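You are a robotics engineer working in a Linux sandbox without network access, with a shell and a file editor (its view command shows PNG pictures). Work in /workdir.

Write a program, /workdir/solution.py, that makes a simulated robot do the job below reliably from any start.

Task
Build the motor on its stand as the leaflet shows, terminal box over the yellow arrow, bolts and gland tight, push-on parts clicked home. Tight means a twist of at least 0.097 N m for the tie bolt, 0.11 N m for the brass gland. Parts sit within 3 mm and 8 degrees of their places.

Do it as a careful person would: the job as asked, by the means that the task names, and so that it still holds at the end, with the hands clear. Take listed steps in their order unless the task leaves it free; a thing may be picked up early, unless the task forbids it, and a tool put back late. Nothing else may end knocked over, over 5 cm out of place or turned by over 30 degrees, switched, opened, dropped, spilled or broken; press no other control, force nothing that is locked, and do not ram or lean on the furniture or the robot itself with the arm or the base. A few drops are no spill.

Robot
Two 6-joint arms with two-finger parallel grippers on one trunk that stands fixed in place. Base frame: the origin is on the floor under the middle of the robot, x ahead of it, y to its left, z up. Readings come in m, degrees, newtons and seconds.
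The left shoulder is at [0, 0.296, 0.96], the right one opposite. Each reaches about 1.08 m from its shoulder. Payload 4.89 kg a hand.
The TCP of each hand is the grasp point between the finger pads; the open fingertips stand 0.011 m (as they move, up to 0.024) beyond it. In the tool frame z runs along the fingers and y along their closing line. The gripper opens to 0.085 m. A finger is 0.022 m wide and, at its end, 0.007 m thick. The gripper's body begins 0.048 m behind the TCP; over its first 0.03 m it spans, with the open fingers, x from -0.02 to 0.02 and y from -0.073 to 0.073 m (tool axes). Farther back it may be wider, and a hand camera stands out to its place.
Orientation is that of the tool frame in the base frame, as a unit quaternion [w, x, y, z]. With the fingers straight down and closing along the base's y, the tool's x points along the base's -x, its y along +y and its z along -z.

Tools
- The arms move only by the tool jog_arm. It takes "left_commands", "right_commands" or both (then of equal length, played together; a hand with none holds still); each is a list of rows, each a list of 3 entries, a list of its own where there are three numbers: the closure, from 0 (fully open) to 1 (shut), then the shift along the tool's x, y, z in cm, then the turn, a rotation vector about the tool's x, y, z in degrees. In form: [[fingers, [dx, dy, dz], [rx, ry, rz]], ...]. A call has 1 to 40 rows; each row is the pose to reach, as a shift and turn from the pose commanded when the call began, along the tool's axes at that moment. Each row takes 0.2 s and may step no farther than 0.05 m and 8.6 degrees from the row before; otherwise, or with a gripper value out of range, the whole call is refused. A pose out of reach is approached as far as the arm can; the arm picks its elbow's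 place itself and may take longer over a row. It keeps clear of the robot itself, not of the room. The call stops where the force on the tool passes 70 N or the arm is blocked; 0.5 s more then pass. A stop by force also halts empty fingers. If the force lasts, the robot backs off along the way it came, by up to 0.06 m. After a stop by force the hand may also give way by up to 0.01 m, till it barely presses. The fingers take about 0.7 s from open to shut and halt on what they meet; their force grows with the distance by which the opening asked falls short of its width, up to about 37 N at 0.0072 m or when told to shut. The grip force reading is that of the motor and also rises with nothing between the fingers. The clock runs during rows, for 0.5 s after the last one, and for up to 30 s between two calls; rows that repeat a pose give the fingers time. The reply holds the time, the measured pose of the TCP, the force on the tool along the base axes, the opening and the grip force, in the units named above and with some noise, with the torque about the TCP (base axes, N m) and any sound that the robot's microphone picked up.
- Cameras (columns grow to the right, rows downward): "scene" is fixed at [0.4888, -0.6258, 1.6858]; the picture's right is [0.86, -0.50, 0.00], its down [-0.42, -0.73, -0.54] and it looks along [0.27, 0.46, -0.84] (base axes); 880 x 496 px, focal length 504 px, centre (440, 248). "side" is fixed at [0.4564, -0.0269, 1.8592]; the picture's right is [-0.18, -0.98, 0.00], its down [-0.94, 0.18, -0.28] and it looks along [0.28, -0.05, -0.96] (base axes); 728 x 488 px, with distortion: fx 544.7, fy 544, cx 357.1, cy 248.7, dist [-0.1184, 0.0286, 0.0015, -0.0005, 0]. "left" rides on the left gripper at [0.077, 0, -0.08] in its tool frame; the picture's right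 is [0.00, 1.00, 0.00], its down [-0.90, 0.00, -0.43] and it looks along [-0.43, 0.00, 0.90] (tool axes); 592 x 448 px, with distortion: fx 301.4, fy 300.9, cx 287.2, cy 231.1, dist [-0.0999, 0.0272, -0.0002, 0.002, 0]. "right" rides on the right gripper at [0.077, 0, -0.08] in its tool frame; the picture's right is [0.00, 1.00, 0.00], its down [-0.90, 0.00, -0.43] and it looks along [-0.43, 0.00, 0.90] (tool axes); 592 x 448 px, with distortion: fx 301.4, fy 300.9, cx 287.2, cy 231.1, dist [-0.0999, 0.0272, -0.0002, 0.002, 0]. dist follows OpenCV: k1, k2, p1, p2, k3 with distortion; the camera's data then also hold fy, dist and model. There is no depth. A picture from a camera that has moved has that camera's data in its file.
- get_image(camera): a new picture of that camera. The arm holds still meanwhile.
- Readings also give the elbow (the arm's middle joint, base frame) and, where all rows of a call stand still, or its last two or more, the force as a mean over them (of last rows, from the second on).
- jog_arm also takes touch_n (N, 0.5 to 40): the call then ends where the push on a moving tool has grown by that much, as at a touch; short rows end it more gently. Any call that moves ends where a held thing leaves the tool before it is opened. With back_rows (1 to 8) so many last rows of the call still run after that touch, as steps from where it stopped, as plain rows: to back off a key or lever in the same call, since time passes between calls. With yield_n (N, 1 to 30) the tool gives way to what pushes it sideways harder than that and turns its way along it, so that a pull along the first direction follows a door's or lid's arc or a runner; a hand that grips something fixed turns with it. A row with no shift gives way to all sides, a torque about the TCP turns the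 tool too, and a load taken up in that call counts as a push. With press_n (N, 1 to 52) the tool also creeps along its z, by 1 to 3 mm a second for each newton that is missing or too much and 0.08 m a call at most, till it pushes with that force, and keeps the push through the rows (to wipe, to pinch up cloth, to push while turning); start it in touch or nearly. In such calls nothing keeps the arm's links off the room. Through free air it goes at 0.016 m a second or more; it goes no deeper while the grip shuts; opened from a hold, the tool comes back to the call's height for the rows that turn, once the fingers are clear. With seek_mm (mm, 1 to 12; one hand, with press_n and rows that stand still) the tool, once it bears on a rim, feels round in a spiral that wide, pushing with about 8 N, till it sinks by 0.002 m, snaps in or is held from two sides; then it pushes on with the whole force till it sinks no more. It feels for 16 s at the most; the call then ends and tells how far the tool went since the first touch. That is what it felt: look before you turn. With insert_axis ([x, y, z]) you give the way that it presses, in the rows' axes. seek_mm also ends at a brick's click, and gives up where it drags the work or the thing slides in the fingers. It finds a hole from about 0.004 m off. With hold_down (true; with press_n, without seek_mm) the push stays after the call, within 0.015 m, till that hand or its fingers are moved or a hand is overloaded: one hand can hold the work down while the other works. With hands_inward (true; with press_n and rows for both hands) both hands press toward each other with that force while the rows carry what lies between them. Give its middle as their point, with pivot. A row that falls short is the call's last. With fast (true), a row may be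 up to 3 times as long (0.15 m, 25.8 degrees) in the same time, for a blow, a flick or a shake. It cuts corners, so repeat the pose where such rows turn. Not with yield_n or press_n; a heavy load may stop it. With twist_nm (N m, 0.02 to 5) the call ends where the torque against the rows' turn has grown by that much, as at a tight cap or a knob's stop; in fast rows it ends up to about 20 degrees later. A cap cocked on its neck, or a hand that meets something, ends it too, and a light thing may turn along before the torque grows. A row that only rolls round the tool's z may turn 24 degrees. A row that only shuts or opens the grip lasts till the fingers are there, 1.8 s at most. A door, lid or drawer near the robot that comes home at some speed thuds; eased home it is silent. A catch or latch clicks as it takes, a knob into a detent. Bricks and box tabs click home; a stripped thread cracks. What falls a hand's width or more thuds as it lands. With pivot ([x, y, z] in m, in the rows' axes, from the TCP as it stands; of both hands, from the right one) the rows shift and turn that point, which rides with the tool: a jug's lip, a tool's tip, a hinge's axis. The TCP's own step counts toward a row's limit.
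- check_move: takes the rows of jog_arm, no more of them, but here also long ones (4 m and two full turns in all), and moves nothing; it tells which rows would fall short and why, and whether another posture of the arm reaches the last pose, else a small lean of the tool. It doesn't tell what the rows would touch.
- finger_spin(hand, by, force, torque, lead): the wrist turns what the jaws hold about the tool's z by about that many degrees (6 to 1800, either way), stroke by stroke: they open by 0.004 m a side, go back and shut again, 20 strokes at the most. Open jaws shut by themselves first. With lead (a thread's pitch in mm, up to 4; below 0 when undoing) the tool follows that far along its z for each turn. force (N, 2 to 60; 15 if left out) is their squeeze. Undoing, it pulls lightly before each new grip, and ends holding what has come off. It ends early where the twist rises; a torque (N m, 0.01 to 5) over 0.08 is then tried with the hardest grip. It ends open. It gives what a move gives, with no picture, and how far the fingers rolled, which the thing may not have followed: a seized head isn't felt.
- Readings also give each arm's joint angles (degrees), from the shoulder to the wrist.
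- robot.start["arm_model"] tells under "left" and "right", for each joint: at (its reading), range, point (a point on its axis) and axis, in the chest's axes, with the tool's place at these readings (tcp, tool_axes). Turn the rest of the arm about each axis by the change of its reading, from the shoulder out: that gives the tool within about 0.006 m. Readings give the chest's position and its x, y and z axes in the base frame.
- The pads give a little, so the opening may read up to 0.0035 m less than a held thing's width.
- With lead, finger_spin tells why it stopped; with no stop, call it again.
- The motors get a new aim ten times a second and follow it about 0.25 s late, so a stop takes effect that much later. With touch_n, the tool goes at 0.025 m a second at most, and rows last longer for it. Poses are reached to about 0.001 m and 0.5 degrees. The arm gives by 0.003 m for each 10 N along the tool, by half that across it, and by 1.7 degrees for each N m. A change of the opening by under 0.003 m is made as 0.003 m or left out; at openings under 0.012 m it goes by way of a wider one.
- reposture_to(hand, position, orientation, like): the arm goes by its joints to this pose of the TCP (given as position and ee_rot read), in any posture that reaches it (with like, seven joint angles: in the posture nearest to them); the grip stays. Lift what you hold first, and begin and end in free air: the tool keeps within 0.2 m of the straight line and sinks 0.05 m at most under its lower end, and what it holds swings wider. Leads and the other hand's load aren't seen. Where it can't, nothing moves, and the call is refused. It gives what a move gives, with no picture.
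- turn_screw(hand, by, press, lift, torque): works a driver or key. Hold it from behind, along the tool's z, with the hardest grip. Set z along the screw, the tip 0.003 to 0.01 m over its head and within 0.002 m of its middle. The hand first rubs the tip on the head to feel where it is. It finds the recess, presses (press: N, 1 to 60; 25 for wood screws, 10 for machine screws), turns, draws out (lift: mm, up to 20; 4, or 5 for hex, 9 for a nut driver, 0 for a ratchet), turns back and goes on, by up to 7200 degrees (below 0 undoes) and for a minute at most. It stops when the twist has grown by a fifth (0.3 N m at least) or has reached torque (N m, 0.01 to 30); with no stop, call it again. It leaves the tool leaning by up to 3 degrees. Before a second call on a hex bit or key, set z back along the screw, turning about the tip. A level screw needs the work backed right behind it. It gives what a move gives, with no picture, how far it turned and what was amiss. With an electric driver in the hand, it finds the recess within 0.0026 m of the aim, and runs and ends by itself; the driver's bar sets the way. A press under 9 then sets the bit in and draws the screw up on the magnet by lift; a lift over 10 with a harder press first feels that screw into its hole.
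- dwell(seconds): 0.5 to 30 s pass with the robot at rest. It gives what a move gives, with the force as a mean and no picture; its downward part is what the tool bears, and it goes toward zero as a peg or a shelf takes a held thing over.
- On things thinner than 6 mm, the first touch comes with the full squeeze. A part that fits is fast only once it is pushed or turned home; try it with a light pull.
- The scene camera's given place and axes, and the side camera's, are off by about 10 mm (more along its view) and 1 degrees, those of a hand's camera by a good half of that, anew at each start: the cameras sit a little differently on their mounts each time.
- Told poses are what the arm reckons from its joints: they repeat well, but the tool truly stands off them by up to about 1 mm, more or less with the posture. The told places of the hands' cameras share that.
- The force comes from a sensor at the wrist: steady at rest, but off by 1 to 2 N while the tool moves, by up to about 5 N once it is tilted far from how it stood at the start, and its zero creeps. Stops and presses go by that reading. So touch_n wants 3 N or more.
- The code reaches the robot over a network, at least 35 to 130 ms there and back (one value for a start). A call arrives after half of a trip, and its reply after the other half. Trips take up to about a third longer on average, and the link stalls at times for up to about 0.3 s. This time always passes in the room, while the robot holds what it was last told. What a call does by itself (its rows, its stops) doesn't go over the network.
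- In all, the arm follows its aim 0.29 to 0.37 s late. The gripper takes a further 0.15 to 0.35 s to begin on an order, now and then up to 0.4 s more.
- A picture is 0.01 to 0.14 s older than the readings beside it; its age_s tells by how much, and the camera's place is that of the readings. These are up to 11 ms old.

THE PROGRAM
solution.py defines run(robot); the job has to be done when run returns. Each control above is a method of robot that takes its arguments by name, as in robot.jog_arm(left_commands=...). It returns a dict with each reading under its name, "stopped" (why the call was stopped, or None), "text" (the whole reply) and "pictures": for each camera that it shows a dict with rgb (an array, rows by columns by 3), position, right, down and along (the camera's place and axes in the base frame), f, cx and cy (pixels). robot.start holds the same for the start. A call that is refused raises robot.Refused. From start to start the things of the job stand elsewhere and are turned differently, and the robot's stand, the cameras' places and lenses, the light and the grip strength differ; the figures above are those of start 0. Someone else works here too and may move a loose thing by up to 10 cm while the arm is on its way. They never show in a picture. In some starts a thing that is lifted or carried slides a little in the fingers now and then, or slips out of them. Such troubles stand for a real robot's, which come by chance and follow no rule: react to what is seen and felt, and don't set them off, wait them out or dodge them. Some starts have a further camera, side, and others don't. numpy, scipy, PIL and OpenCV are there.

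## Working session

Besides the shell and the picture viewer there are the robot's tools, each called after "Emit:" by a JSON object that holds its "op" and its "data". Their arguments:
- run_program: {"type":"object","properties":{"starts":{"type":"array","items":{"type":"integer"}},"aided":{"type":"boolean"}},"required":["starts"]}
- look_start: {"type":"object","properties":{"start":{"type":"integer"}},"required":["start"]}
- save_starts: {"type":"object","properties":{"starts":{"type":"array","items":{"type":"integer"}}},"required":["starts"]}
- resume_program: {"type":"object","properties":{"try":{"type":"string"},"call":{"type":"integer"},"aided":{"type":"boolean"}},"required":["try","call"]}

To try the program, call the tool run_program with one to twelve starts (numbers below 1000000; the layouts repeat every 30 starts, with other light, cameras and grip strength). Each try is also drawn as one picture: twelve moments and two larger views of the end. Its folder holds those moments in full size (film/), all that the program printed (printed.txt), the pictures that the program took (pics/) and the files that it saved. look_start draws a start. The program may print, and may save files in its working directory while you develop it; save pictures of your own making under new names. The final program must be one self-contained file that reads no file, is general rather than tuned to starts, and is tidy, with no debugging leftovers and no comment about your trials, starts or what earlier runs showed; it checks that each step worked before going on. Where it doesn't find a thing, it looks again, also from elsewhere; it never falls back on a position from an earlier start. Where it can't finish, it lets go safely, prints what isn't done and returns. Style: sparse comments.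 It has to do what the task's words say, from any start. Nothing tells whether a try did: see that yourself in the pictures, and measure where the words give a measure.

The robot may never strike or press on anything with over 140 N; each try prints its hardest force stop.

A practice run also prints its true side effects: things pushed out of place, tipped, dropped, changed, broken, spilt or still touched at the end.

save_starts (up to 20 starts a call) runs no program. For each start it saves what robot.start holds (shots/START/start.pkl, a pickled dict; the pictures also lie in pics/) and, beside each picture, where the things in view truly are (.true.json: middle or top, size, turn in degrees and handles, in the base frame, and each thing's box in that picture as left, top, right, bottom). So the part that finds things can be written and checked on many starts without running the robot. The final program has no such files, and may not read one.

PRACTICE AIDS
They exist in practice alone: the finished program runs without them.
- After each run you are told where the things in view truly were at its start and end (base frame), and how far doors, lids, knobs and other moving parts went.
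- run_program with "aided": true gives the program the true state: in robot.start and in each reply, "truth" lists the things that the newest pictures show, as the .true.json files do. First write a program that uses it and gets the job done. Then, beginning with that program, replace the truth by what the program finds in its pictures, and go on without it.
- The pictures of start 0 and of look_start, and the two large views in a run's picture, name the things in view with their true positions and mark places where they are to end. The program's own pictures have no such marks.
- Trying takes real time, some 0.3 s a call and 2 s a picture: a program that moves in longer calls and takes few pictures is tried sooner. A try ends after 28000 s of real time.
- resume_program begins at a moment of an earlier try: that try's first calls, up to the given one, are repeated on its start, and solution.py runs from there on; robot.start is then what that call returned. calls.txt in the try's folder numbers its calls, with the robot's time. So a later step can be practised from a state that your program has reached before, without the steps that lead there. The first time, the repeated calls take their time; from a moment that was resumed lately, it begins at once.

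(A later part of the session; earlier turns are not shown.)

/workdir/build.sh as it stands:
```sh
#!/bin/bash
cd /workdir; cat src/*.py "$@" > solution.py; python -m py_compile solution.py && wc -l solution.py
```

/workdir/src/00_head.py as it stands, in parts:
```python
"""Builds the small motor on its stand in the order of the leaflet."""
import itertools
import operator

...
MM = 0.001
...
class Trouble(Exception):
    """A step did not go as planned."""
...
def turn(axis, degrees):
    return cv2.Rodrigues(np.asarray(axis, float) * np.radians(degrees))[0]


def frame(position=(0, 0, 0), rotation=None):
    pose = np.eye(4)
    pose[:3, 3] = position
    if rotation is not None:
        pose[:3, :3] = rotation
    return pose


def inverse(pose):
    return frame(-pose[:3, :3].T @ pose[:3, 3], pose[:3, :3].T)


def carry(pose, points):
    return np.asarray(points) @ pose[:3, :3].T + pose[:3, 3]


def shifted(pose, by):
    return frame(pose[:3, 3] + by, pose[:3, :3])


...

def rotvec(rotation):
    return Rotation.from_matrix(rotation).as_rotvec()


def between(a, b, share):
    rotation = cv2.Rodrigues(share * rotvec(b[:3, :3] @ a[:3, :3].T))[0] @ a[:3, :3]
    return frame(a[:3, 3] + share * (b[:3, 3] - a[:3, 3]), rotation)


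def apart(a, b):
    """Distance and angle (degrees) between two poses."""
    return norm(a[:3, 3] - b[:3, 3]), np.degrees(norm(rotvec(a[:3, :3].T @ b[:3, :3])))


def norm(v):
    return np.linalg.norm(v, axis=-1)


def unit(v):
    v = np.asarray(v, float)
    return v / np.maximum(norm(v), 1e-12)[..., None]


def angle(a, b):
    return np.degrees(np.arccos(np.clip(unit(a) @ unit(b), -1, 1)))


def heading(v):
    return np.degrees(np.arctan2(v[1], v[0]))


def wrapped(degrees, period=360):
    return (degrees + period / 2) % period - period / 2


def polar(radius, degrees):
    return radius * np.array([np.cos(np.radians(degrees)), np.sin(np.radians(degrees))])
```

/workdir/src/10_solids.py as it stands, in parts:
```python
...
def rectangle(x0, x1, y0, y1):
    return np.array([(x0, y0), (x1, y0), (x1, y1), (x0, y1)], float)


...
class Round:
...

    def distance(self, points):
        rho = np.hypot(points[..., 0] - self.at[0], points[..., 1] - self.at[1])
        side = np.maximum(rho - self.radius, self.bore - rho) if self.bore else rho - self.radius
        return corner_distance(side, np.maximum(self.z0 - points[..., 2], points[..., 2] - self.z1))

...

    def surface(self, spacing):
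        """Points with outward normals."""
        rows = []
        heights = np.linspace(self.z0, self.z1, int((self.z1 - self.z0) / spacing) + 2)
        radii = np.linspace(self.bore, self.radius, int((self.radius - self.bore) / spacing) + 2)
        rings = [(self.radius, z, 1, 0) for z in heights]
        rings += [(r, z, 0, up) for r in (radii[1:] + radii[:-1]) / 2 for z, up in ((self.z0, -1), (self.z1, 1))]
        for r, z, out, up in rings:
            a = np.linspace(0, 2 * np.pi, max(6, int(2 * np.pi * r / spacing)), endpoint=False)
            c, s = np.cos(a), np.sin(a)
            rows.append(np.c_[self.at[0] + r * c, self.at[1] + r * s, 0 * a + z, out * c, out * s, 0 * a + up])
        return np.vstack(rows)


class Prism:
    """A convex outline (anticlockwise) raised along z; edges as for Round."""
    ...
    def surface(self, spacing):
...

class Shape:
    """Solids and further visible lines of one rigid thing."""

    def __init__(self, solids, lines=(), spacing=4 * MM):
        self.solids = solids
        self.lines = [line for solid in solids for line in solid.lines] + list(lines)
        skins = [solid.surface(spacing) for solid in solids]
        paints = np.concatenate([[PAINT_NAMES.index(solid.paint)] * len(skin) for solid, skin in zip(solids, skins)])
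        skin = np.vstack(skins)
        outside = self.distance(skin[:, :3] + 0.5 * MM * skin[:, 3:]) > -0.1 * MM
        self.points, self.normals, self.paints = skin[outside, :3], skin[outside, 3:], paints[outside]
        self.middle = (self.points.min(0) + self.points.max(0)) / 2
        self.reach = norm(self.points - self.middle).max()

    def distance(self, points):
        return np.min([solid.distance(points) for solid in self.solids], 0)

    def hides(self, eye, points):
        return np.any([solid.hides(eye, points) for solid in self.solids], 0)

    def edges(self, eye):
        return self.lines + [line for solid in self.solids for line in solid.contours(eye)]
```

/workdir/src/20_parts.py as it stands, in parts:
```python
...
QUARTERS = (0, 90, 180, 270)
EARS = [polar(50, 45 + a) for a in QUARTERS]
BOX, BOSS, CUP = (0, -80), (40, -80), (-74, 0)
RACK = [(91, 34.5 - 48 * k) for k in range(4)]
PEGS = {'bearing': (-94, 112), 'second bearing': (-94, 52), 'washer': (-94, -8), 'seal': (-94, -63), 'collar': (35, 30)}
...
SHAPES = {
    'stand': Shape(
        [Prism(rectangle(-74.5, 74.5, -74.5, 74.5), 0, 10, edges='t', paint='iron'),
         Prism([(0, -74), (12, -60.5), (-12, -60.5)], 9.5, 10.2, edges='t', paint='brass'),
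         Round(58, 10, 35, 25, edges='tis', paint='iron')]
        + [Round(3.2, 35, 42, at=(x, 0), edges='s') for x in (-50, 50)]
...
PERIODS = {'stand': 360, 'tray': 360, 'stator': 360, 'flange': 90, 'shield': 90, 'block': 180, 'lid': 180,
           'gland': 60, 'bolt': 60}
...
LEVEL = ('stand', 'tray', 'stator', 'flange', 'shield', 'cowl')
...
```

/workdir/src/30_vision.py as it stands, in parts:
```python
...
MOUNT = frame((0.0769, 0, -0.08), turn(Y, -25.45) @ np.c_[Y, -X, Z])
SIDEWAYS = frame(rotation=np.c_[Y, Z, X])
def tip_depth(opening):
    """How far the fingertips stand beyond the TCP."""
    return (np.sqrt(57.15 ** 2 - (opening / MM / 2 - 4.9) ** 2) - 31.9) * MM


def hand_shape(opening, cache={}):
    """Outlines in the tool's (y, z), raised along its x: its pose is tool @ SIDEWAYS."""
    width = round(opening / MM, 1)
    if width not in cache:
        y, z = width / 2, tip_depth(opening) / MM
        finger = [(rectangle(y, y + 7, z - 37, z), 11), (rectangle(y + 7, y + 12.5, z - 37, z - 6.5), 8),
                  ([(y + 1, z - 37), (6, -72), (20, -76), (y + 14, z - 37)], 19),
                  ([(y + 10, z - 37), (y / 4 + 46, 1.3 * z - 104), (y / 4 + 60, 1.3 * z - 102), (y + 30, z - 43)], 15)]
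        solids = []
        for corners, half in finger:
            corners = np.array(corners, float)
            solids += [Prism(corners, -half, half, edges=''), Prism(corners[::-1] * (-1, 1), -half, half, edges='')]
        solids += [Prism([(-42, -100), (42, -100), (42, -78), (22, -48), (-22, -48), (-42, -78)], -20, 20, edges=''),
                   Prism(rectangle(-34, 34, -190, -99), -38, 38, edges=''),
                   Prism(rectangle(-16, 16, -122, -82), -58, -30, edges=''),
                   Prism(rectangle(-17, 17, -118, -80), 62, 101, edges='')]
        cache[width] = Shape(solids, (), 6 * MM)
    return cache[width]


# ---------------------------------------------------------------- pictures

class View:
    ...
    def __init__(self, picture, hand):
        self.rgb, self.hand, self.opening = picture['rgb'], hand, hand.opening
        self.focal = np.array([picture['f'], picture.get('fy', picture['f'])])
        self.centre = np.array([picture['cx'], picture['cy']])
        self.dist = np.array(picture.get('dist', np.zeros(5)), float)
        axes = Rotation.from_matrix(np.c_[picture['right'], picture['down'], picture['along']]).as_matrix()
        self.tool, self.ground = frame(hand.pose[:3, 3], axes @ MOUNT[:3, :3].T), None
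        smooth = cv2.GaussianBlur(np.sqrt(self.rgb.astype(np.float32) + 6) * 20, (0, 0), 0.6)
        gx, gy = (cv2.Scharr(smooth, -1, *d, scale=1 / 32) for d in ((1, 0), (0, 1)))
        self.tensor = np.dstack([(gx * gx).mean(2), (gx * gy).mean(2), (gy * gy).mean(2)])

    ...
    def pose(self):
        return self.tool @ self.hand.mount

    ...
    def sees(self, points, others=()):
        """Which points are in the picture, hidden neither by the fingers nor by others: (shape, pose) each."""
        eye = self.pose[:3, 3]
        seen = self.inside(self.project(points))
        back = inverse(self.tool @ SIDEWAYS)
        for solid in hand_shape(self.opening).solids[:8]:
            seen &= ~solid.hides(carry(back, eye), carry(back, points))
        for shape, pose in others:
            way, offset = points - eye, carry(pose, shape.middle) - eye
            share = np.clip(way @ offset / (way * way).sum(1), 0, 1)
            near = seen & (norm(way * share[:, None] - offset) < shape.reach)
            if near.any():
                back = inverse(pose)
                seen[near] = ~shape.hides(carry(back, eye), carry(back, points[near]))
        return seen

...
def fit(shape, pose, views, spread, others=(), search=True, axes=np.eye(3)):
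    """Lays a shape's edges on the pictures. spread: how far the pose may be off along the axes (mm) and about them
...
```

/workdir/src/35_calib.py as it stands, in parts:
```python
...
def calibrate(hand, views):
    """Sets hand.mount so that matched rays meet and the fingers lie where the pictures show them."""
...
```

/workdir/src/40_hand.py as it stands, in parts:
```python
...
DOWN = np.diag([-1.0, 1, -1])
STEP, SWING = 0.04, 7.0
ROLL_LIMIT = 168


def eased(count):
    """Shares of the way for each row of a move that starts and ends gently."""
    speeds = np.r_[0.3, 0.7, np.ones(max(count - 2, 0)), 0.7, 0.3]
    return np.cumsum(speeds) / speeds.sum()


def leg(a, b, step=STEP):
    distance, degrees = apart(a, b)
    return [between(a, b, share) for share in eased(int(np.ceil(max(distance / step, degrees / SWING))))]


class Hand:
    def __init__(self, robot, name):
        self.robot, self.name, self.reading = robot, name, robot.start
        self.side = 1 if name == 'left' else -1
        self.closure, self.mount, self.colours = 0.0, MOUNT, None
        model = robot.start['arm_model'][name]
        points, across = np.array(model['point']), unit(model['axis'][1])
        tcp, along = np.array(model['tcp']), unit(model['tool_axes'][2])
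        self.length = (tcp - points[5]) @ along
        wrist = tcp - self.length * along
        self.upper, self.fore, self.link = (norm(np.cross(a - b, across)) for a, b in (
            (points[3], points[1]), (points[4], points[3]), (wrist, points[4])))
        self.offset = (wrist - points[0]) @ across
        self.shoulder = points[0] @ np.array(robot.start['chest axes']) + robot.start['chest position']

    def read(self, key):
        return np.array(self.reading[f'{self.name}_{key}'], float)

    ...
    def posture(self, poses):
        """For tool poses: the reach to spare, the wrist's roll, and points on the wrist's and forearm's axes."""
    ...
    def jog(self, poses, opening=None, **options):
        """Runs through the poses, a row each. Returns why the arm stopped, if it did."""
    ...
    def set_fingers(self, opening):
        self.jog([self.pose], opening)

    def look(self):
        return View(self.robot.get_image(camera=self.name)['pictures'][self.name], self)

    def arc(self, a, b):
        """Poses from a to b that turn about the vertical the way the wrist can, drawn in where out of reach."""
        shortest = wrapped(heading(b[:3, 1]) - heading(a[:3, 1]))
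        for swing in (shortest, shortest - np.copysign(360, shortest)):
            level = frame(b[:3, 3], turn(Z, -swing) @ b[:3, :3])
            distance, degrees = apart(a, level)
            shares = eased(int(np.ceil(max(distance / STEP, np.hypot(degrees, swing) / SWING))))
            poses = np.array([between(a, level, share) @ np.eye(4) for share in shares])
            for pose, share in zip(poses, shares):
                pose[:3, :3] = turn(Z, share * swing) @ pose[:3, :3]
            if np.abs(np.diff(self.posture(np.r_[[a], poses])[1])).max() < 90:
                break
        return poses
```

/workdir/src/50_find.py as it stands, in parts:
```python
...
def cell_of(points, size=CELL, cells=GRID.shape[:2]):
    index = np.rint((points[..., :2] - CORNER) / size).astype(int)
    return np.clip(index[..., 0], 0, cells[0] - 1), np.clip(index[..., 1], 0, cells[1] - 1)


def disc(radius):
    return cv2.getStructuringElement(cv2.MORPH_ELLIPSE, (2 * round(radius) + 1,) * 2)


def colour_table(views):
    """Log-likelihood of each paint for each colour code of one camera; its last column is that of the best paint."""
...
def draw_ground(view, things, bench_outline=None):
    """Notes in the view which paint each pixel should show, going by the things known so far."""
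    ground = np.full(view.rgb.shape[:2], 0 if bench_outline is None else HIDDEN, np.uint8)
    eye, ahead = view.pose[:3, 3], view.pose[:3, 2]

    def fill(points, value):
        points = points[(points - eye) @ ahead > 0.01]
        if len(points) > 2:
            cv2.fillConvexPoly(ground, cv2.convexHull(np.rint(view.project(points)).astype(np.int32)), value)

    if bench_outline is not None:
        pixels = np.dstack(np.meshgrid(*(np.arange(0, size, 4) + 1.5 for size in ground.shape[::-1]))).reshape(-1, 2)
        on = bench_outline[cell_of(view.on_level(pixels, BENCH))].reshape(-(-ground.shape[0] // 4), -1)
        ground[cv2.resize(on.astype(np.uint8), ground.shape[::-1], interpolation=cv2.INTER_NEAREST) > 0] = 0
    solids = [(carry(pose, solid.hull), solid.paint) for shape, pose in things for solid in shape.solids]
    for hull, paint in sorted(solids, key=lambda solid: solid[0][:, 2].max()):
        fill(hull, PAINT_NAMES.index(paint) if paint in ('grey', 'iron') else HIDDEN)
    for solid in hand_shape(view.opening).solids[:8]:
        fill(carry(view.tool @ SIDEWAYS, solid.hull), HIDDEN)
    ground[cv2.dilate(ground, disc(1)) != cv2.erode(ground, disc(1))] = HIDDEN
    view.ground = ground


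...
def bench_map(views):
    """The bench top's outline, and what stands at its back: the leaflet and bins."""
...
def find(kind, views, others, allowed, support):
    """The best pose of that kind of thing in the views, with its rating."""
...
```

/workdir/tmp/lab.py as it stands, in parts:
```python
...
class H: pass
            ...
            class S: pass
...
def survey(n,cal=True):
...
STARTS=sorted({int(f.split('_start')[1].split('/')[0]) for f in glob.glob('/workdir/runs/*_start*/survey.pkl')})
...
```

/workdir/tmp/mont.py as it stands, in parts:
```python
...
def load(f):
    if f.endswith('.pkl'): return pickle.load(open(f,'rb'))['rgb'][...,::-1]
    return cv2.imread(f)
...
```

View /workdir/tmp/a.png

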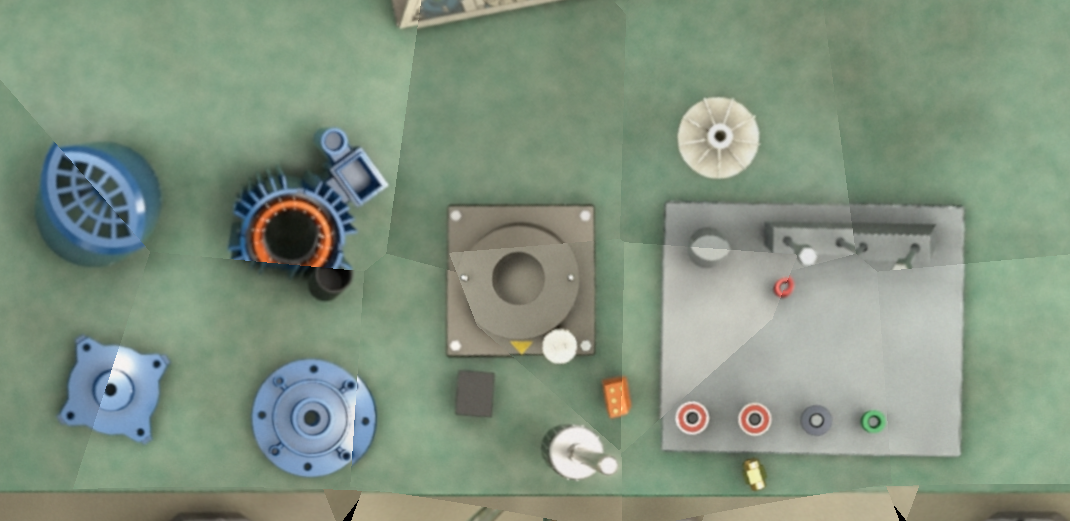

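```bash
cd /workdir && python - <<'E'
import re
s=open('src/10_solids.py').read()
old=s[s.index("    def surface(self, spacing):\n        rows = []\n        heights = np.linspace(self.z0, self.z1, int((self.z1 - self.z0) / spacing) + 2)\n        for a, b, normal"):s.index("class Shape:")]
new='''    def surface(self, spacing):
        rows = []
        heights = np.linspace(self.z0, self.z1, int((self.z1 - self.z0) / spacing) + 2)
        for a, b, normal in zip(self.corners, np.roll(self.corners, -1, 0), self.normals):
            line = np.linspace(a, b, int(norm(b - a) / spacing) + 1, endpoint=False)
            rows += [np.c_[line, np.tile((z, *normal, 0), (len(line), 1))] for z in heights]
        low, high = self.corners.min(0), self.corners.max(0)
        grid = np.meshgrid(*(np.linspace(a, b, int((b - a) / spacing) + 3)[1:-1] for a, b in zip(low, high)))
        grid = np.dstack(grid).reshape(-1, 2)
        grid = grid[(grid @ self.normals.T < self.offsets).all(1)]
        rows += [np.c_[grid, np.tile((z, 0, 0, up), (len(grid), 1))] for z, up in ((self.z0, -1), (self.z1, 1))]
        return np.vstack(rows)


'''
s=s.replace(old,new)
s=s.replace('''    def distance(self, points):
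        return np.min([solid''','''    @functools.cached_property
    def dense(self):
        return np.vstack([solid.surface(1.3 * MM)[:, :3] for solid in self.solids])

    def distance(self, points):
        return np.min([solid''')
open('src/10_solids.py','w').write(s)
s=open('src/00_head.py').read()
s=s.replace("import itertools\n","import functools\nimport itertools\n")
open('src/00_head.py','w').write(s)
s=open('src/30_vision.py').read()
old=s[s.index("def hand_shape"):s.index("# ---------------------------------------------------------------- pictures")]
new='''@functools.cache
def hand_solids(width):
    """Both fingers, opened to that many mm, and the body: outlines in the tool's (y, z), raised along its x."""
    y, z = width / 2, tip_depth(width * MM) / MM
    finger = [(rectangle(y, y + 7, z - 37, z), 11), (rectangle(y + 7, y + 12.5, z - 37, z - 6.5), 8),
              ([(y + 1, z - 37), (6, -72), (20, -76), (y + 14, z - 37)], 19),
              ([(y + 10, z - 37), (y / 4 + 46, 1.3 * z - 104), (y / 4 + 60, 1.3 * z - 102), (y + 30, z - 43)], 15)]
    fingers = []
    for corners, half in finger:
        corners = np.array(corners, float)
        fingers += [Prism(corners, -half, half, edges=''), Prism(corners[::-1] * (-1, 1), -half, half, edges='')]
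    body = [Prism([(-42, -100), (42, -100), (42, -78), (22, -48), (-22, -48), (-42, -78)], -20, 20, edges=''),
            Prism(rectangle(-34, 34, -190, -99), -38, 38, edges=''),
            Prism(rectangle(-16, 16, -122, -82), -58, -30, edges=''),
            Prism(rectangle(-17, 17, -118, -80), 62, 101, edges='')]
    return fingers, body


@functools.cache
def hand_points(width):
    """Points on the fingers' ends and on the rest of the hand, in the tool's frame."""
    fingers, body = hand_solids(width)
    return [carry(SIDEWAYS, Shape(solids, (), spacing).points).astype(np.float32)
            for solids, spacing in ((fingers[:4], 4.5 * MM), (fingers[4:] + body, 13 * MM))]


'''
s=s.replace(old,new)
s=s.replace("hand_shape(self.opening).solids[:8]","self.fingers")
s=s.replace("self.tool, self.ground = frame(hand.pose[:3, 3], axes @ MOUNT[:3, :3].T), None","self.tool, self.ground = frame(hand.pose[:3, 3], axes @ MOUNT[:3, :3].T), None\n        self.fingers = hand_solids(round(hand.opening / MM))[0]")
open('src/30_vision.py','w').write(s)
s=open('src/50_find.py').read()
s=s.replace("hand_shape(view.opening).solids[:8]","view.fingers")
open('src/50_find.py','w').write(s)
E
cat > tmp/t.py <<'E'
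exec(open('tmp/lab.py').read())
print([len(p) for p in hand_points(30)])
hands,views,truth=survey(25)
h=hands['left']; print(h.length,h.upper,h.fore,h.link,h.offset,h.shoulder)
for k,s in SHAPES.items(): t=time.time(); print(k,len(s.points),len(s.dense),round(time.time()-t,2),end='; ')
E
python tmp/t.py; ls runs/007_start25; head -c 1500 runs/007_start25/calls.txt
```

```text
[451, 731]
0.24198967758010326 0.4249466035079242 0.3920077896238595 0.09995857671314716 -0.1339631424828953 [0.0601 0.4201 0.9599]
stand 1306 48384 0.01; tray 3461 117234 0.01; flange 2352 20859 0.01; bearing 688 2476 0.0; stator 5185 69552 0.02; rotor 986 13923 0.01; washer 317 1064 0.0; shield 1921 17743 0.01; bolt 340 1563 0.0; capacitor 533 6066 0.0; block 742 3526 0.0; gland 531 2345 0.0; lid 894 4136 0.0; seal 219 752 0.0; fan 1756 14407 0.01; collar 189 568 0.0; cowl 1703 44672 0.01; calls.txt
film
film.png
pics
printed.txt
solution.py
survey.cal
survey.pkl
1 1.7 s jog_arm
2 5.0 s jog_arm
3 5.2 s get_image
4 8.7 s jog_arm
5 8.8 s get_image
6 11.7 s jog_arm
7 11.8 s get_image
8 15.6 s jog_arm
9 15.7 s get_image
10 19.0 s jog_arm
11 19.1 s get_image
12 22.1 s jog_arm
13 22.2 s get_image
14 26.5 s jog_arm
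15 29.0 s jog_arm
16 32.5 s jog_arm
17 32.6 s get_image
18 36.2 s jog_arm
19 36.3 s get_image
20 39.2 s jog_arm
21 39.3 s get_image
22 43.0 s jog_arm
23 43.1 s get_image
24 46.5 s jog_arm
25 46.6 s get_image
26 49.5 s jog_arm
27 49.6 s get_image
```

```bash
cd /workdir && cat > src/60_plan.py <<'E'


# ---------------------------------------------------------------- room for the hand

FINE = 1 * MM
MARGINS = (1, 3, 6, 10)
TIP_COSTS, BODY_COSTS = (np.inf, 4, 1.2, 0.3), (np.inf, 30, 3, 0.6)
STEEPEST = 53


class Thing:
    def __init__(self, name, pose, loose=True):
        self.name, self.kind, self.pose, self.loose = name, name.split()[-1], pose, loose
        self.shape = SHAPES[self.kind]

    @property
    def middle(self):
        return carry(self.pose, self.shape.middle)


class Relief:
    """The height of all that stands on the bench, widened by each of the margins."""

    def __init__(self, ground, things):
        heights = ground.copy()
        for shape, pose in things:
            points = carry(pose, shape.dense).astype(np.float32)
            np.maximum.at(heights, cell_of(points, FINE, heights.shape), points[:, 2])
        self.levels = []
        for margin, grow in zip(MARGINS, np.diff(MARGINS, prepend=0)):
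            heights = cv2.dilate(heights, disc(grow))
            self.levels.append(heights + (0.6 + 0.25 * margin) * MM)
        self.coarse = cv2.dilate(heights[::10, ::10], disc(1))
        self.far = cv2.dilate(self.coarse, disc(5))

    def crowding(self, tools, opening):
        """For each tool pose, a cost that grows as the hand comes nearer to anything."""
        total, tools = np.zeros(len(tools)), tools.astype(np.float32)
        for points, costs in zip(hand_points(round(opening / MM)), (TIP_COSTS, BODY_COSTS)):
            world = points @ tools[:, :3, :3].transpose(0, 2, 1) + tools[:, None, :3, 3]
            owner, index = np.nonzero(world[..., 2] < self.coarse[cell_of(world, 10 * FINE, self.coarse.shape)] + 4 * MM)
            world, cost = world[owner, index], np.zeros(len(tools))
            for level, value in zip(self.levels[::-1], costs[::-1]):
                hit = world[:, 2] < level[cell_of(world, FINE, level.shape)]
                owner, world = owner[hit], world[hit]
                cost[owner] = value
            total += cost
        return total

    def depth(self, points, wide=False):
        """How far the lowest of the points lies under the heights round it."""
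        level = self.far if wide else self.coarse
        return (level[cell_of(points, 10 * FINE, level.shape)] - points[..., 2]).max(-1)


# ---------------------------------------------------------------- grasps

def handles(kind):
    """Places for the pads (mm): point, closing line, width, how far the fingertips pass the point, cost."""
    def across(width, *spots, lines=(90,), cost=0):
        return [((0, 0, z), (*polar(1, a), 0), width, bite, cost + extra) for z, bite, extra in spots for a in lines]

    def endwise(height):
        return [((0, 0, height / 2), (0, 0, sign), height, 5, 1) for sign in (-1, 1)]

    return {
        'flange': across(42, (15, 4, 0), (16, 2.5, 2), lines=range(0, 90, 15)),
        'bearing': across(32, (7, 4, 0), (7.5, 2.5, 1)),
        'stator': [((*polar(36.8, a), 60), (*polar(sign, a), 0), 33, 6, 0) for a in QUARTERS for sign in (-1, 1)],
        'rotor': across(10, (150, 12, 0)) + across(44, (80, 10, 2), (86, 6, 3)),
        'washer': across(30, (2.5, 2.5, 0), (2.5, 0.8, 2)),
        'shield': across(42, (20, 5, 0), (21, 3, 2), lines=range(0, 90, 15)),
        'bolt': across(13, (92, 6, 0), (94, 3, 2), lines=(30,)) + across(15, (92, 4, 8), lines=(0,)),
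        'capacitor': across(30, (46, 8, 0), (50, 4, 1), (30, 8, 1)),
        'block': across(22, (29, 3, 1), (24, 5, 0), (17, 6, 0)) + endwise(34)
        + across(32, (29, 3, 1), (24, 5, 0), (17, 6, 0), lines=(0,), cost=0.3),
        'gland': across(20, (15, 4, 0), (17, 2, 1), lines=(30,)) + across(23, (15, 4, 2), (17, 2, 3), lines=(0,)),
        'lid': across(36, (19, 2, 2), (16, 3, 1), (11, 5, 0)) + endwise(22)
        + [((0, y, z), X, 44, bite, cost + abs(y) / 8) for y in (-9, 0, 9) for z, bite, cost in ((19, 2, 2), (16, 3, 1), (11, 5, 0))],
        'seal': across(22, (5, 3.5, 0), (5.5, 2, 1)),
        'fan': across(24, (21, 5, 0), (23, 3, 1)),
        'collar': across(18.6, (5, 3.5, 0), (5.5, 2, 1)),
        'cowl': across(33.2, (80, 6, 0), (82, 4, 1)),
    }[kind]


GAPS = ((8 * MM, 0), (4 * MM, 1.5), (2 * MM, 5))


@functools.cache
def grasps(kind):
    """Tool poses in the part's frame, with the width, the gap to leave on each side and a cost for each."""
    shape, rows = SHAPES[kind], []
    leans = (8, 15, 22, 30, 37) + (() if kind in LEVEL else (45, 52, 60, 75, 90, 105, 120, 135, 150, 165))
    for point, line, width, bite, cost in handles(kind):
        for lean in (0, 180) + leans + tuple(-a for a in leans):
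            along = turn(line, lean) @ (X if abs(line[2]) else -Z)
            tip = np.array(point) * MM + bite * MM * along
            tool = frame(tip - tip_depth(width * MM) * along, np.c_[np.cross(line, along), line, along])
            for gap, extra in GAPS:
                near = [shape.distance(carry(tool, points)).min()
                        for opening in (width + 2, width + 2 * gap / MM) for points in hand_points(round(opening))]
                if min(near[::2]) > 0.4 * MM and min(near[1::2]) > 4 * MM:
                    rows.append((tool, width * MM, gap, cost + extra))
    return [np.array(column) for column in zip(*rows)]


def alike(kind, pose):
    """The poses that cannot be told from this one."""
    period = PERIODS.get(kind, 0)
    if not period and abs(pose[2, 2]) < 0.99:
        pose = pose @ frame(rotation=turn(Z, heading(pose[2, :2])))
    return np.array([pose @ frame(rotation=turn(Z, a)) for a in range(0, 360, period or 15)])


class Stop:
    """A pose of a part, with the cheapest way for each hand to hold it there by each grasp."""

    def __init__(self, kind, pose, relief, hands, cost=0, suits=None):
        self.pose, self.cost, self.poses = pose, cost, alike(kind, pose)
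        holds, widths, gaps, _ = grasps(kind)
        tools = self.poses[:, None] @ holds
        lean, tilt = np.degrees(np.arccos(np.clip(-tools[..., 2, 2], -1, 1))), np.degrees(np.arcsin(np.abs(tools[..., 2, 1]).clip(0, 1)))
        own = np.where((lean < STEEPEST) & (tilt < 35), (lean / 16) ** 2 + (tilt / 10) ** 2, np.inf)
        if suits is not None:
            own[:, ~suits(holds, widths)] = np.inf
        body = carry(pose, SHAPES[kind].points)
        rise = max(relief.coarse[cell_of(body, 10 * FINE, relief.coarse.shape)].max() - body[:, 2].min(), 0) + 20 * MM
        costs, open_ = np.full((len(hands), *own.shape), np.inf), np.isfinite(own)
        for hand, cost in zip(hands, costs):
            raised = tools[open_].copy()
            raised[:, 2, 3] += rise
            (slack, roll, limbs), (high, _, _) = hand.posture(tools[open_]), hand.posture(raised)
            slack = np.minimum(slack, high)
            fine = (slack > 6 * MM) & (np.abs(roll) < ROLL_LIMIT - 8) & (relief.depth(limbs, True) < -0.065)
            cost[open_] = np.where(fine, 3 * np.exp(-np.abs(slack) / (15 * MM)) + (roll / 150) ** 2, np.inf)
        open_ = np.isfinite(costs.min(0))
        for width, gap in set(zip(widths, gaps)):
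            chosen = open_ & (widths == width) & (gaps == gap)
            own[chosen] += np.maximum(*(relief.crowding(tools[chosen], opening) for opening in (width, width + 2 * gap)))
        costs += own + grasps(kind)[3]
        # Grasps that differ in the gap alone are the same hold, so each takes the best gap of its kin.
        kin = np.unique(holds.round(6), axis=0, return_inverse=True)[1].ravel()
        self.choices = [[min((costs[h, k, g], k, g) for g in np.flatnonzero(kin == hold) for k in [costs[h, :, g].argmin()])
                         for hold in range(kin.max() + 1)] for h in range(len(hands))]
        self.costs = np.array(self.choices)[..., 0]
        self.kind = kind

    def way(self, hand, hold):
        """The part's pose, the tool's pose, the width and the gap."""
        _, k, g = self.choices[hand][hold]
        holds, widths, gaps, _ = grasps(self.kind)
        return self.poses[k], self.poses[k] @ holds[g], widths[g], gaps[g]


def first_move(start, goals, rests):
    """The cheapest chain of carries from start to one of the goals: its cost, and its first hand, hold and stop."""
    stops = goals + rests
    onward = np.array([stop.cost if stop in goals else np.inf for stop in stops])
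    costs, extra = np.array([stop.costs for stop in stops]), np.array([stop.cost for stop in stops])
    for _ in range(3):
        cheapest = (costs + onward[:, None, None]).min(0)
        onward = np.minimum(onward, (costs + cheapest).min((1, 2)) + extra)
    total = costs + onward[:, None, None] + start.costs
    index, hand, hold = np.unravel_index(total.argmin(), total.shape)
    return total.min(), hand, hold, stops[index]
E
cat > tmp/p1.py <<'E'
exec(open('tmp/lab.py').read())
SE={'flange':35,'bearing':50,'stator':43,'rotor':10.6,'bearing#':120.6,'washer':132,'shield':123,'seal':148.5,'fan':152,'collar':178,'cowl':127}
def go(n):
    hands,views,truth=survey(n); H=list(hands.values())
    f=pickle.load(open(f'tmp/found{n}.pk','rb')); S=f['stand']
    ground=np.full((900,1700),BENCH,np.float32)
    order=['flange','bearing','stator','rotor','bearing#','washer','shield']+[f'bolt#{i}' for i in range(4)]+['gland','capacitor','block','lid','seal','fan','collar','cowl']
    line=f'{n}:'
    for name in order:
        t=time.time(); kind=name.split('#')[0]
        rel=Relief(ground,[(SHAPES[k.split('#')[0]],p) for k,p in f.items() if k!=name]); t1=time.time()
        at={'gland':(*BOSS,43+42),'capacitor':(*CUP,43+4),'block':(*BOX,43+24),'lid':(*BOX,43+43)}.get(name) or ((*EARS[int(name[-1])],58) if kind=='bolt' else (0,0,SE[name]))
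        G=S@frame(np.array(at)*MM); grasps(kind); t2=time.time()
        a=Stop(kind,f[name],rel,H); b=Stop(kind,G,rel,H)
        c,h,hold,_=first_move(a,[b],[])
        lean=angle(b.way(h,hold)[1][:3,2],-Z)
        line+=f' {name[:5]} {"LR"[h]}{lean:.0f}/{c:.0f}' if np.isfinite(c) else f' {name[:5]} X{"s" if np.isinf(a.costs.min()) else ""}{"g" if np.isinf(b.costs.min()) else ""}'
        if len(sys.argv)==2: print(name,len(grasps(kind)[0]),f'{t1-t:.2f} {t2-t1:.2f} {time.time()-t2:.2f}')
        f[name]=G if name!='block' else shifted(G,-0.016*Z)
        if kind=='bolt': f[name]=shifted(G,-0.008*Z)
        if kind=='gland': f[name]=shifted(G,-0.002*Z)
    print(line,flush=True)
for n in [int(a) for a in sys.argv[1:]] or STARTS: go(n)
E
OMP_NUM_THREADS=1 python tmp/p1.py 25
```

```text
flange 216 0.11 0.33 0.10
bearing 192 0.04 0.09 0.25
stator 24 0.02 0.55 0.01
rotor 171 0.03 0.20 0.27
bearing# 192 0.03 0.00 0.23
washer 192 0.03 0.04 0.25
shield 252 0.03 0.42 0.11
bolt#0 261 0.03 0.14 0.07
bolt#1 261 0.03 0.00 0.07
bolt#2 261 0.03 0.00 0.08
bolt#3 261 0.03 0.00 0.08
gland 384 0.03 0.24 0.11
capacitor 243 0.03 0.10 0.79
block 750 0.03 0.66 0.10
lid 1326 0.03 0.35 0.20
seal 192 0.03 0.03 0.30
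fan 51 0.03 0.41 0.09
collar 192 0.03 0.03 0.25
cowl 42 0.04 0.03 0.09
25: flang L0/0 beari Xg stato L0/0 rotor L0/0 beari L0/1 washe L0/2 shiel L0/0 bolt# R30/8 bolt# R22/5 bolt# R15/3 bolt# R8/1 gland X capac Xs block Xg lid Xg seal L0/4 fan R15/5 colla L8/8 cowl L0/0
```

```bash
cd /workdir && python - <<'E'
s=open('src/40_hand.py').read()
old=s[s.index("    def arc(self, a, b):"):]
new='''    def within_reach(self, pose):
        """The pose, drawn toward the shoulder as far as need be."""
        for _ in range(4):
            lack = max(5 * MM - self.posture(pose)[0], 0)
            pose = shifted(pose, 1.1 * lack * unit((self.shoulder - pose[:3, 3]) * (1, 1, 0)))
        return pose

    def arc(self, a, b):
        """Poses from a to b that turn about the vertical the way the wrist can."""
        shortest = wrapped(heading(b[:3, 1]) - heading(a[:3, 1]))
        for swing in (shortest, shortest - np.copysign(360, shortest)):
            level, shares = frame(b[:3, 3], turn(Z, -swing) @ b[:3, :3]), np.linspace(0, 1, 61)
            poses = np.array([between(a, level, share) for share in shares])
            for pose, share in zip(poses, shares):
                pose[:3, :3] = turn(Z, share * swing) @ pose[:3, :3]
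            if np.abs(np.diff(self.posture(poses)[1])).max() < 90:
                break
        return poses

    def travel(self, goal, relief, opening=None):
        """Goes up, across and down to the goal, clear of the relief with all that the hand holds."""
        points = np.vstack([part[::3] for width in (self.opening, opening or self.opening) for part in hand_points(round(width / MM))])
        if self.load:
            points = np.vstack([points, carry(self.grip, self.load.shape.points)])
        start = self.pose
        way = self.arc(start, goal)
        for _ in range(2):
            need = np.array([pose[2, 3] + max(relief.depth(carry(pose, points)) + HEADROOM, 0) for pose in way])
            way[:, 2, 3] = np.minimum(np.maximum.accumulate(need), np.maximum.accumulate(need[::-1])[::-1])
            way[:, 2, 3] = (way[:, 2, 3] - 4 * MM * np.abs(np.subtract.outer(*[np.arange(len(way))] * 2))).max(1)
            way = np.array([self.within_reach(pose) for pose in way])
        if self.jog(leg(start, way[0], least=2 * MM)) or self.jog(route(way) + leg(way[-1], goal, least=2 * MM) + [goal], opening):
            raise Trouble(f'the {self.name} arm was stopped on its way: {self.reading["stopped"]}')

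    def settle(self, goal):
        """Takes out what is left of the distance to a goal close by."""
        for _ in range(3):
            distance, degrees = apart(self.pose, goal)
            if distance < 0.2 * MM and degrees < 0.1:
                break
            self.jog(leg(self.pose, goal) + [goal])
'''
s=s.replace(old,new)
old=s[s.index("def leg(a, b"):s.index("class Hand:")]
new='''def route(poses, step=STEP):
    """Rows along a line of poses."""
    lengths = np.cumsum([0] + [max(d / step, a / SWING, 1e-6) for d, a in map(apart, poses[:-1], poses[1:])])
    places = np.interp(eased(int(np.ceil(lengths[-1]))) * lengths[-1], lengths, np.arange(len(poses)))
    return [between(poses[i], poses[i + 1], place - i) for place in places for i in [min(int(place), len(poses) - 2)]]


def leg(a, b, step=STEP, least=0.0):
    return route([a, b], step) if apart(a, b)[0] >= least else []


'''
s=s.replace(old,new)
s=s.replace("ROLL_LIMIT = 168\n","ROLL_LIMIT = 168\nHEADROOM = 14 * MM\n")
s=s.replace("self.closure, self.mount, self.colours = 0.0, MOUNT, None","self.closure, self.mount, self.colours = 0.0, MOUNT, None\n        self.load, self.grip = None, None")
open('src/40_hand.py','w').write(s)
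s=open('src/30_vision.py').read()
s=s.replace("self.fingers = hand_solids(round(hand.opening / MM))[0]","self.fingers = hand_solids(round(hand.opening / MM))[0]\n        self.held = [(hand.load.shape, self.tool @ hand.grip)] if hand.load else []")
s=s.replace("for shape, pose in others:\n            way","for shape, pose in [*others, *self.held]:\n            way")
open('src/30_vision.py','w').write(s)
s=open('src/00_head.py').read()
s=s.replace("def rotvec(rotation):\n    return Rotation.from_matrix(rotation).as_rotvec()","def rotvec(rotation):\n    return Rotation.from_matrix(rotation).as_rotvec()")
open('src/00_head.py','w').write(s)
E
cat > src/70_cell.py <<'E'


# ---------------------------------------------------------------- the bench with all that is on it

SURVEY = ((0.8, 0.54, -70, 0), (0.78, 0.4, 0, 0), (0.76, 0.12, -10, 0), (0.8, 0.02, 70, 0), (0.9, 0.12, 135, 12), (0.93, 0.4, 160, 15))
FREE_STANDING = ('flange', 'cowl', 'stator', 'shield', 'fan', 'rotor', 'capacitor', 'block', 'lid', 'gland')
BOLTS = ('first bolt', 'second bolt', 'third bolt', 'fourth bolt')


class Bench:
    def __init__(self, robot):
        self.hands = [Hand(robot, name) for name in ('left', 'right')]
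        self.things = {}
        self.ground = np.full(2 * np.array(GRID.shape[:2]), BENCH + 0.19, np.float32)
        self.support = np.full(GRID.shape[:2], BENCH)
        self.outline = None

    def scenery(self, *without):
        left_out = (*without, *(hand.load for hand in self.hands))
        return [(thing.shape, thing.pose) for thing in self.things.values() if thing not in left_out]

    def relief(self, *without):
        return Relief(self.ground, self.scenery(*without))

    def travel(self, hand, goal, opening=None):
        """Moves one hand, with the other one out of the way."""
        relief = self.relief()
        for other in self.hands:
            aside = frame((0.45, 0.62 * other.side, 1.03), DOWN)
            if other is not hand and apart(other.pose, aside)[0] > 0.02:
                other.travel(aside, relief)
        hand.travel(goal, relief, opening)

    def overview(self):
        views = []
        for hand in self.hands:
            for x, y, yaw, pitch in SURVEY:
                self.travel(hand, frame((x, y * hand.side, 1.03), turn(Y, -pitch) @ turn(Z, yaw * hand.side) @ DOWN))
                views.append(hand.look())
        return views

    def survey(self):
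        views = self.overview()
        for hand in self.hands:
            own = [view for view in views if view.hand is hand]
            calibrate(hand, own)
            hand.colours = colour_table(own)
        outline, backdrop = bench_map(views)
        self.outline = outline & ~backdrop
        slope = cv2.distanceTransform(backdrop.astype(np.uint8), cv2.DIST_L2, 3) * CELL * 2
        self.ground = (BENCH + backdrop * np.minimum(0.05 + slope, 0.29)).astype(np.float32).repeat(2, 0).repeat(2, 1)
        for name in ('tray', 'stand'):
            self.things[name] = thing = Thing(name, self.search(name, views, self.outline)[1], loose=False)
            inside = carry(inverse(thing.pose), np.dstack([GRID, self.support + 5 * MM]))
            self.support[thing.shape.solids[0].distance(inside) < 0] = BENCH + 10 * MM
        tray = self.things['tray'].pose
        for name, at in PEGS.items():
            self.things[name] = Thing(name, tray @ frame(np.r_[at, 22] * MM))
        for name, at in zip(BOLTS, RACK):
            self.things[name] = Thing(name, tray @ frame(np.r_[at, 10] * MM))
        for name in FREE_STANDING:
            self.things[name] = Thing(name, self.search(name, views, self.outline)[1])

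    def search(self, kind, views, allowed, *without):
        others = self.scenery(*without)
        for view in views:
            draw_ground(view, others, self.outline)
        return find(kind, views, others, allowed, self.support)

    def look_at(self, hand, point, rotation, height, offset, opening=None):
        """A picture of the point from that height, with the camera at that offset ahead of it along the tool's x."""
        ahead = unit(np.cross(rotation[:, 1], -Z))
        eye = point + height * Z + offset * ahead
        self.travel(hand, hand.within_reach(frame(eye - rotation @ hand.mount[:3, 3], rotation)), opening)
        return hand.look()

    def refit(self, thing, views, spread, search=True):
        thing.pose, met, length = fit(thing.shape, thing.pose, views, spread, self.scenery(thing), search)
        return met, length

    def fit_grip(self, hand, spread):
        """Finds how the load sits in the fingers."""
        view, shape = hand.look(), hand.load.shape
        view.held = []
        pose, met, length = fit(shape, view.tool @ hand.grip, [view], spread, (), True, view.tool[:3, :3])
        return inverse(view.tool) @ pose, met, length
E
cat > dev/log.py <<'E'


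# ---- development aids
import pickle, os, time, sys
np.set_printoptions(precision=1, suppress=True, linewidth=200)
KINDS={'motor flange':'flange','stator frame':'stator','rear shield':'shield','small rotor':'rotor','sealed bearing':'bearing','preload washer':'washer','shaft seal':'seal','motor capacitor':'capacitor','terminal block':'block','tie bolt':'bolt','brass gland':'gland','terminal box lid':'lid'}
class Spy:
    def __init__(self, robot, calls=0):
        self.__dict__.update(robot=robot, calls=calls, truth=[], log=open('log.txt', 'w', buffering=1), start=robot.start, Refused=robot.Refused)
    def __getattr__(self, name):
        f = getattr(self.robot, name)
        def call(**k):
            r = f(**k)
            self.calls += 1
            if r.get('truth') is not None: self.truth = r['truth']
            if name == 'get_image':
                print(self.calls, 'image', k['camera'], file=self.log)
            else:
                h = k.get('hand') or ('right' if 'right_commands' in k else 'left')
                opts = {a: (np.round(b, 2).tolist() if isinstance(b, list) else b) for a, b in k.items() if 'commands' not in a}
                rows = k.get(h + '_commands')
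                extra = [l for l in r['text'].split('\n') if not l.startswith(('t:', 'left_', 'right_', 'chest', 'truth'))]
                print(self.calls, f"{r['t']:.0f}s", name, h[0], len(rows) if rows else '', opts or '', 'p', np.array(r[h + '_position']) * 1000, 'F', np.array(r[h + '_force']),
                      f"o {r[h + '_opening'] * 1000:.1f} g {r[h + '_grip_force']:.0f}", r['stopped'] or '', ' | '.join(extra)[:400], file=self.log)
            return r
        return call
    def note(self, *a): print('   #', *a, file=self.log)
def centre(kind, pose):
    return carry(pose, np.array([-0.0205, -0.023, 0.04]) if kind == 'stator' else SHAPES[kind].middle)
def versus(spy, kind, pose):
    T = [t for t in spy.truth if KINDS.get(t['name']) == kind]
    if not T: return 'no truth'
    c = centre(kind, pose); t = min(T, key=lambda t: norm(t['centre'] - c))
    return f"est-true {(c - t['centre']) / MM} tilt {angle(pose[:3, 2], Z):.1f}/{t['tilt']} yaw {heading(pose[:3, 0]):.1f}/{t['yaw']} true {np.array(t['centre']) * 1000} {np.array(t['foot_top_z']) * 1000 - 725}"
def save(spy, bench):
    for h in bench.hands: h.robot = None
    keep = [h.colours for h in bench.hands]
    pickle.dump((spy.calls, bench), open(f'state{spy.calls}.pkl', 'wb'))
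    for h in bench.hands: h.robot = spy
    spy.note('saved', spy.calls)
def load(robot, path):
    class U(pickle.Unpickler):
        def find_class(self, m, n): return globals()[n] if n in globals() and not m.startswith(('numpy', 'builtins')) else super().find_class(m, n)
    calls, bench = U(open(path, 'rb')).load()
    spy = Spy(robot, calls)
    for h in bench.hands: h.robot = spy
    for t in bench.things.values(): t.shape = SHAPES[t.kind]
    return spy, bench
E
cat > dev/x1.py <<'E'

def pick(b, spy, thing, goal, suits=None, squeeze=0.0):
    rel = b.relief(thing)
    start = Stop(thing.kind, thing.pose, rel, b.hands); end = Stop(thing.kind, goal, rel, b.hands, suits=suits)
    cost, h, hold, _ = first_move(start, [end], [])
    if not np.isfinite(cost): raise Trouble(f'no way {thing.name} {start.costs.min()} {end.costs.min()}')
    hand = b.hands[h]; thing.pose, tool, width, gap = start.way(h, hold); grip = inverse(tool) @ thing.pose
    spy.note('pick', thing.name, hand.name, f'cost {cost:.1f} lean {angle(tool[:3,2],-Z):.0f} w {width/MM:.0f} gap {gap/MM}')
    views = [b.look_at(hand, tool[:3, 3], tool[:3, :3], hh, off, width + 2 * gap) for hh, off in ((0.2, 0), (0.16, 0.075))]
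    before = thing.pose
    m = b.refit(thing, views, (4, 4, 2, 1, 1, 35 if thing.kind == 'bolt' else 4))
    spy.note('fit', np.round(m, 2), np.round(apart(before, thing.pose), 4), versus(spy, thing.kind, thing.pose))
    tool = thing.pose @ inverse(grip)
    b.travel(hand, shifted(tool, 0.025 * Z)); hand.settle(shifted(tool, 0.025 * Z))
    hand.jog(leg(hand.pose, tool, 4 * MM) + [tool], touch_n=8)
    hand.set_fingers(squeeze); hand.jog([hand.pose] * 2)
    hand.load, hand.grip = thing, inverse(hand.pose) @ thing.pose
    hand.jog(leg(hand.pose, shifted(hand.pose, 0.06 * Z), 0.015) + [shifted(hand.pose, 0.06 * Z)] * 2)
    inhand(b, spy, hand)
    return hand, end.way(h, hold)
def inhand(b, spy, hand):
    grip, met, length = b.fit_grip(hand, (2, 1, 1.5, 1.5, 3, 1.5))
    d = grip @ inverse(hand.grip)
    spy.note('in hand', f'{met:.2f} {length:.0f}', (carry(grip, hand.load.shape.middle) - carry(hand.grip, hand.load.shape.middle)) / MM, np.degrees(rotvec(d[:3, :3])), versus(spy, hand.load.kind, hand.pose @ grip))
    hand.grip = grip
def hover(b, spy, hand, receiver, rel_goal, over, spread=(2, 2, 1, 0.3, 0.3, 1)):
    tool = receiver.pose @ rel_goal @ inverse(hand.grip)
    top = shifted(tool, (over + 0.03) * Z)
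    b.travel(hand, hand.within_reach(shifted(top, -0.07 * unit(np.cross(tool[:3, 1], -Z)) + 0.01 * Z))); views = [hand.look()]
    b.travel(hand, top); views.append(hand.look())
    inhand(b, spy, hand)
    before = receiver.pose
    m = b.refit(receiver, views, spread)
    spy.note('receiver', receiver.name, np.round(m, 2), (receiver.middle - carry(before, receiver.shape.middle)) / MM, versus(spy, receiver.kind, receiver.pose))
    return receiver.pose @ rel_goal @ inverse(hand.grip)
def height(hand): return ((hand.pose @ hand.grip)[2, 3] - BENCH) / MM
def down(spy, hand, tool, by, step=1.5, force=5):
    r = hand.jog(leg(hand.pose, shifted(tool, by * MM * Z), step * MM) + [shifted(tool, by * MM * Z)], touch_n=force)
    spy.note(f'foot at {height(hand):.1f}')
    return r
def press(spy, hand, n, rows=5, **k):
    r = hand.jog([hand.pose] * rows, press_n=n, insert_axis=(hand.pose[:3, :3].T @ -Z).tolist(), **k)
    spy.note(f'foot at {height(hand):.1f}' if hand.load else '')
    return r
def release(b, spy, hand, way, seated=None):
    thing = hand.load; thing.pose = hand.pose @ hand.grip if seated is None else seated; hand.load = None
    hand.set_fingers(way[2] + 2 * way[3]); hand.jog([hand.pose] * 2)
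    hand.jog(leg(hand.pose, shifted(hand.pose, 0.03 * Z), 0.01))
    check(b, spy, hand, thing)
def check(b, spy, hand, thing, spread=(2, 2, 3, 2, 2, 2)):
    R, p = hand.pose[:3, :3], hand.pose[:3, 3] - 0.03 * Z
    views = [b.look_at(hand, p, R, hh, off) for hh, off in ((0.15, 0.11), (0.17, 0))]
    m = b.refit(thing, views, spread)
    spy.note('placed', thing.name, np.round(m, 2), (inverse(b.things['stand'].pose) @ thing.pose)[:3, 3] / MM, versus(spy, thing.kind, thing.pose))
def at(x, y, z): return frame(np.array([x, y, z]) * MM)
def put_aside(b, spy, name, xy):
    t = b.things[name]; goal = frame((*xy, BENCH), turn(Z, heading(t.pose[:3, 0])))
    hand, way = pick(b, spy, t, goal)
    tool = way[0] @ inverse(hand.grip)
    b.travel(hand, shifted(tool, 0.008 * Z)); down(spy, hand, tool, -3, 1, 3); release(b, spy, hand, way)
E
cat > dev/r.py <<'E'
def run(robot):
    spy = Spy(robot); b = Bench(spy); b.survey(); save(spy, b); T = b.things
    put_aside(b, spy, 'capacitor', (0.76, -0.2)); save(spy, b)
    S = T['stand']
    hand, way = pick(b, spy, T['flange'], S.pose @ at(0, 0, 35))
    tool = hover(b, spy, hand, S, inverse(S.pose) @ way[0], 0.01)
    hand.settle(shifted(tool, 0.011 * Z)); save(spy, b)
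    down(spy, hand, tool, -2); press(spy, hand, 15); release(b, spy, hand, way); save(spy, b)
    hand, way = pick(b, spy, T['bearing'], S.pose @ at(0, 0, 52))
    tool = hover(b, spy, hand, T['flange'], inverse(T['flange'].pose) @ way[0], 0.01)
    hand.settle(shifted(tool, 0.007 * Z)); save(spy, b)
    down(spy, hand, tool, -5); press(spy, hand, 15); release(b, spy, hand, way); save(spy, b)
E
./build.sh dev/log.py dev/x1.py dev/r.py
```

```text
1332 solution.py
```

Emit:
{"op": "run_program", "data": {"starts": [25], "aided": true}}

```text
start 25: the program crashed; ended at 51 s after 27 calls; force stops 0; side effects: none; picture: runs/009_start25/film.png
truly, at the start (base frame, m): motor flange middle [0.682, 0.307, 0.735], turned -93.0 degrees; stator frame middle [0.878, 0.306, 0.765], turned 36.0 degrees; rear shield middle [0.711, 0.507, 0.738], turned 77.0 degrees; small rotor middle [0.655, 0.063, 0.813], turned 92.0 degrees; sealed bearing middle [0.683, -0.074, 0.752], turned -91.0 degrees; sealed bearing middle [0.682, -0.134, 0.752], turned -91.0 degrees; preload washer middle [0.681, -0.194, 0.749], turned -91.0 degrees; shaft seal middle [0.679, -0.249, 0.751], turned -91.0 degrees; motor capacitor middle [0.757, 0.06, 0.763], turned -77.0 degrees; terminal block middle [0.705, 0.004, 0.742], turned -171.0 degrees; tie bolt middle [0.866, -0.158, 0.784], turned -91.0 degrees; tie bolt middle [0.865, -0.206, 0.784], turned -91.0 degrees; tie bolt middle [0.864, -0.254, 0.784], turned -91.0 degrees; tie bolt middle [0.863, -0.302, 0.784], turned -91.0 degrees; brass gland middle [0.626, -0.134, 0.735], turned 108.0 degrees; terminal box lid middle [0.706, 0.145, 0.736], turned 176.0 degrees
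truly, at the end (base frame, m): motor flange middle [0.682, 0.307, 0.735], turned -93.0 degrees; stator frame middle [0.878, 0.306, 0.765], turned 36.0 degrees; rear shield middle [0.711, 0.507, 0.738], turned 77.0 degrees; small rotor middle [0.655, 0.063, 0.813], turned 92.0 degrees; sealed bearing middle [0.683, -0.074, 0.752], turned -91.0 degrees; sealed bearing middle [0.682, -0.134, 0.752], turned -91.0 degrees; preload washer middle [0.681, -0.194, 0.749], turned -91.0 degrees; shaft seal middle [0.679, -0.249, 0.751], turned -91.0 degrees; motor capacitor middle [0.757, 0.06, 0.763], turned -77.0 degrees; terminal block middle [0.705, 0.004, 0.742], turned -171.0 degrees; tie bolt middle [0.866, -0.158, 0.784], turned -91.0 degrees; tie bolt middle [0.865, -0.206, 0.784], turned -91.0 degrees; tie bolt middle [0.864, -0.254, 0.784], turned -91.0 degrees; tie bolt middle [0.863, -0.302, 0.784], turned -91.0 degrees; brass gland middle [0.626, -0.134, 0.735], turned 108.0 degrees; terminal box lid middle [0.706, 0.145, 0.736], turned 176.0 degrees
Traceback (most recent call last):
  File "solution.py", line 1322, in run
    spy = Spy(robot); b = Bench(spy); b.survey(); save(spy, b); T = b.things
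                                                  ~~~~^^^^^^^^
  File "solution.py", line 1250, in save
    pickle.dump((spy.calls, bench), open(f'state{spy.calls}.pkl', 'wb'))
    ~~~~~~~~~~~^^^^^^^^^^^^^^^^^^^^^^^^^^^^^^^^^^^^^^^^^^^^^^^^^^^^^^^^^
_pickle.PicklingError: Can't pickle <class '<run_path>.Bench'>: import of module '<run_path>' failed
```

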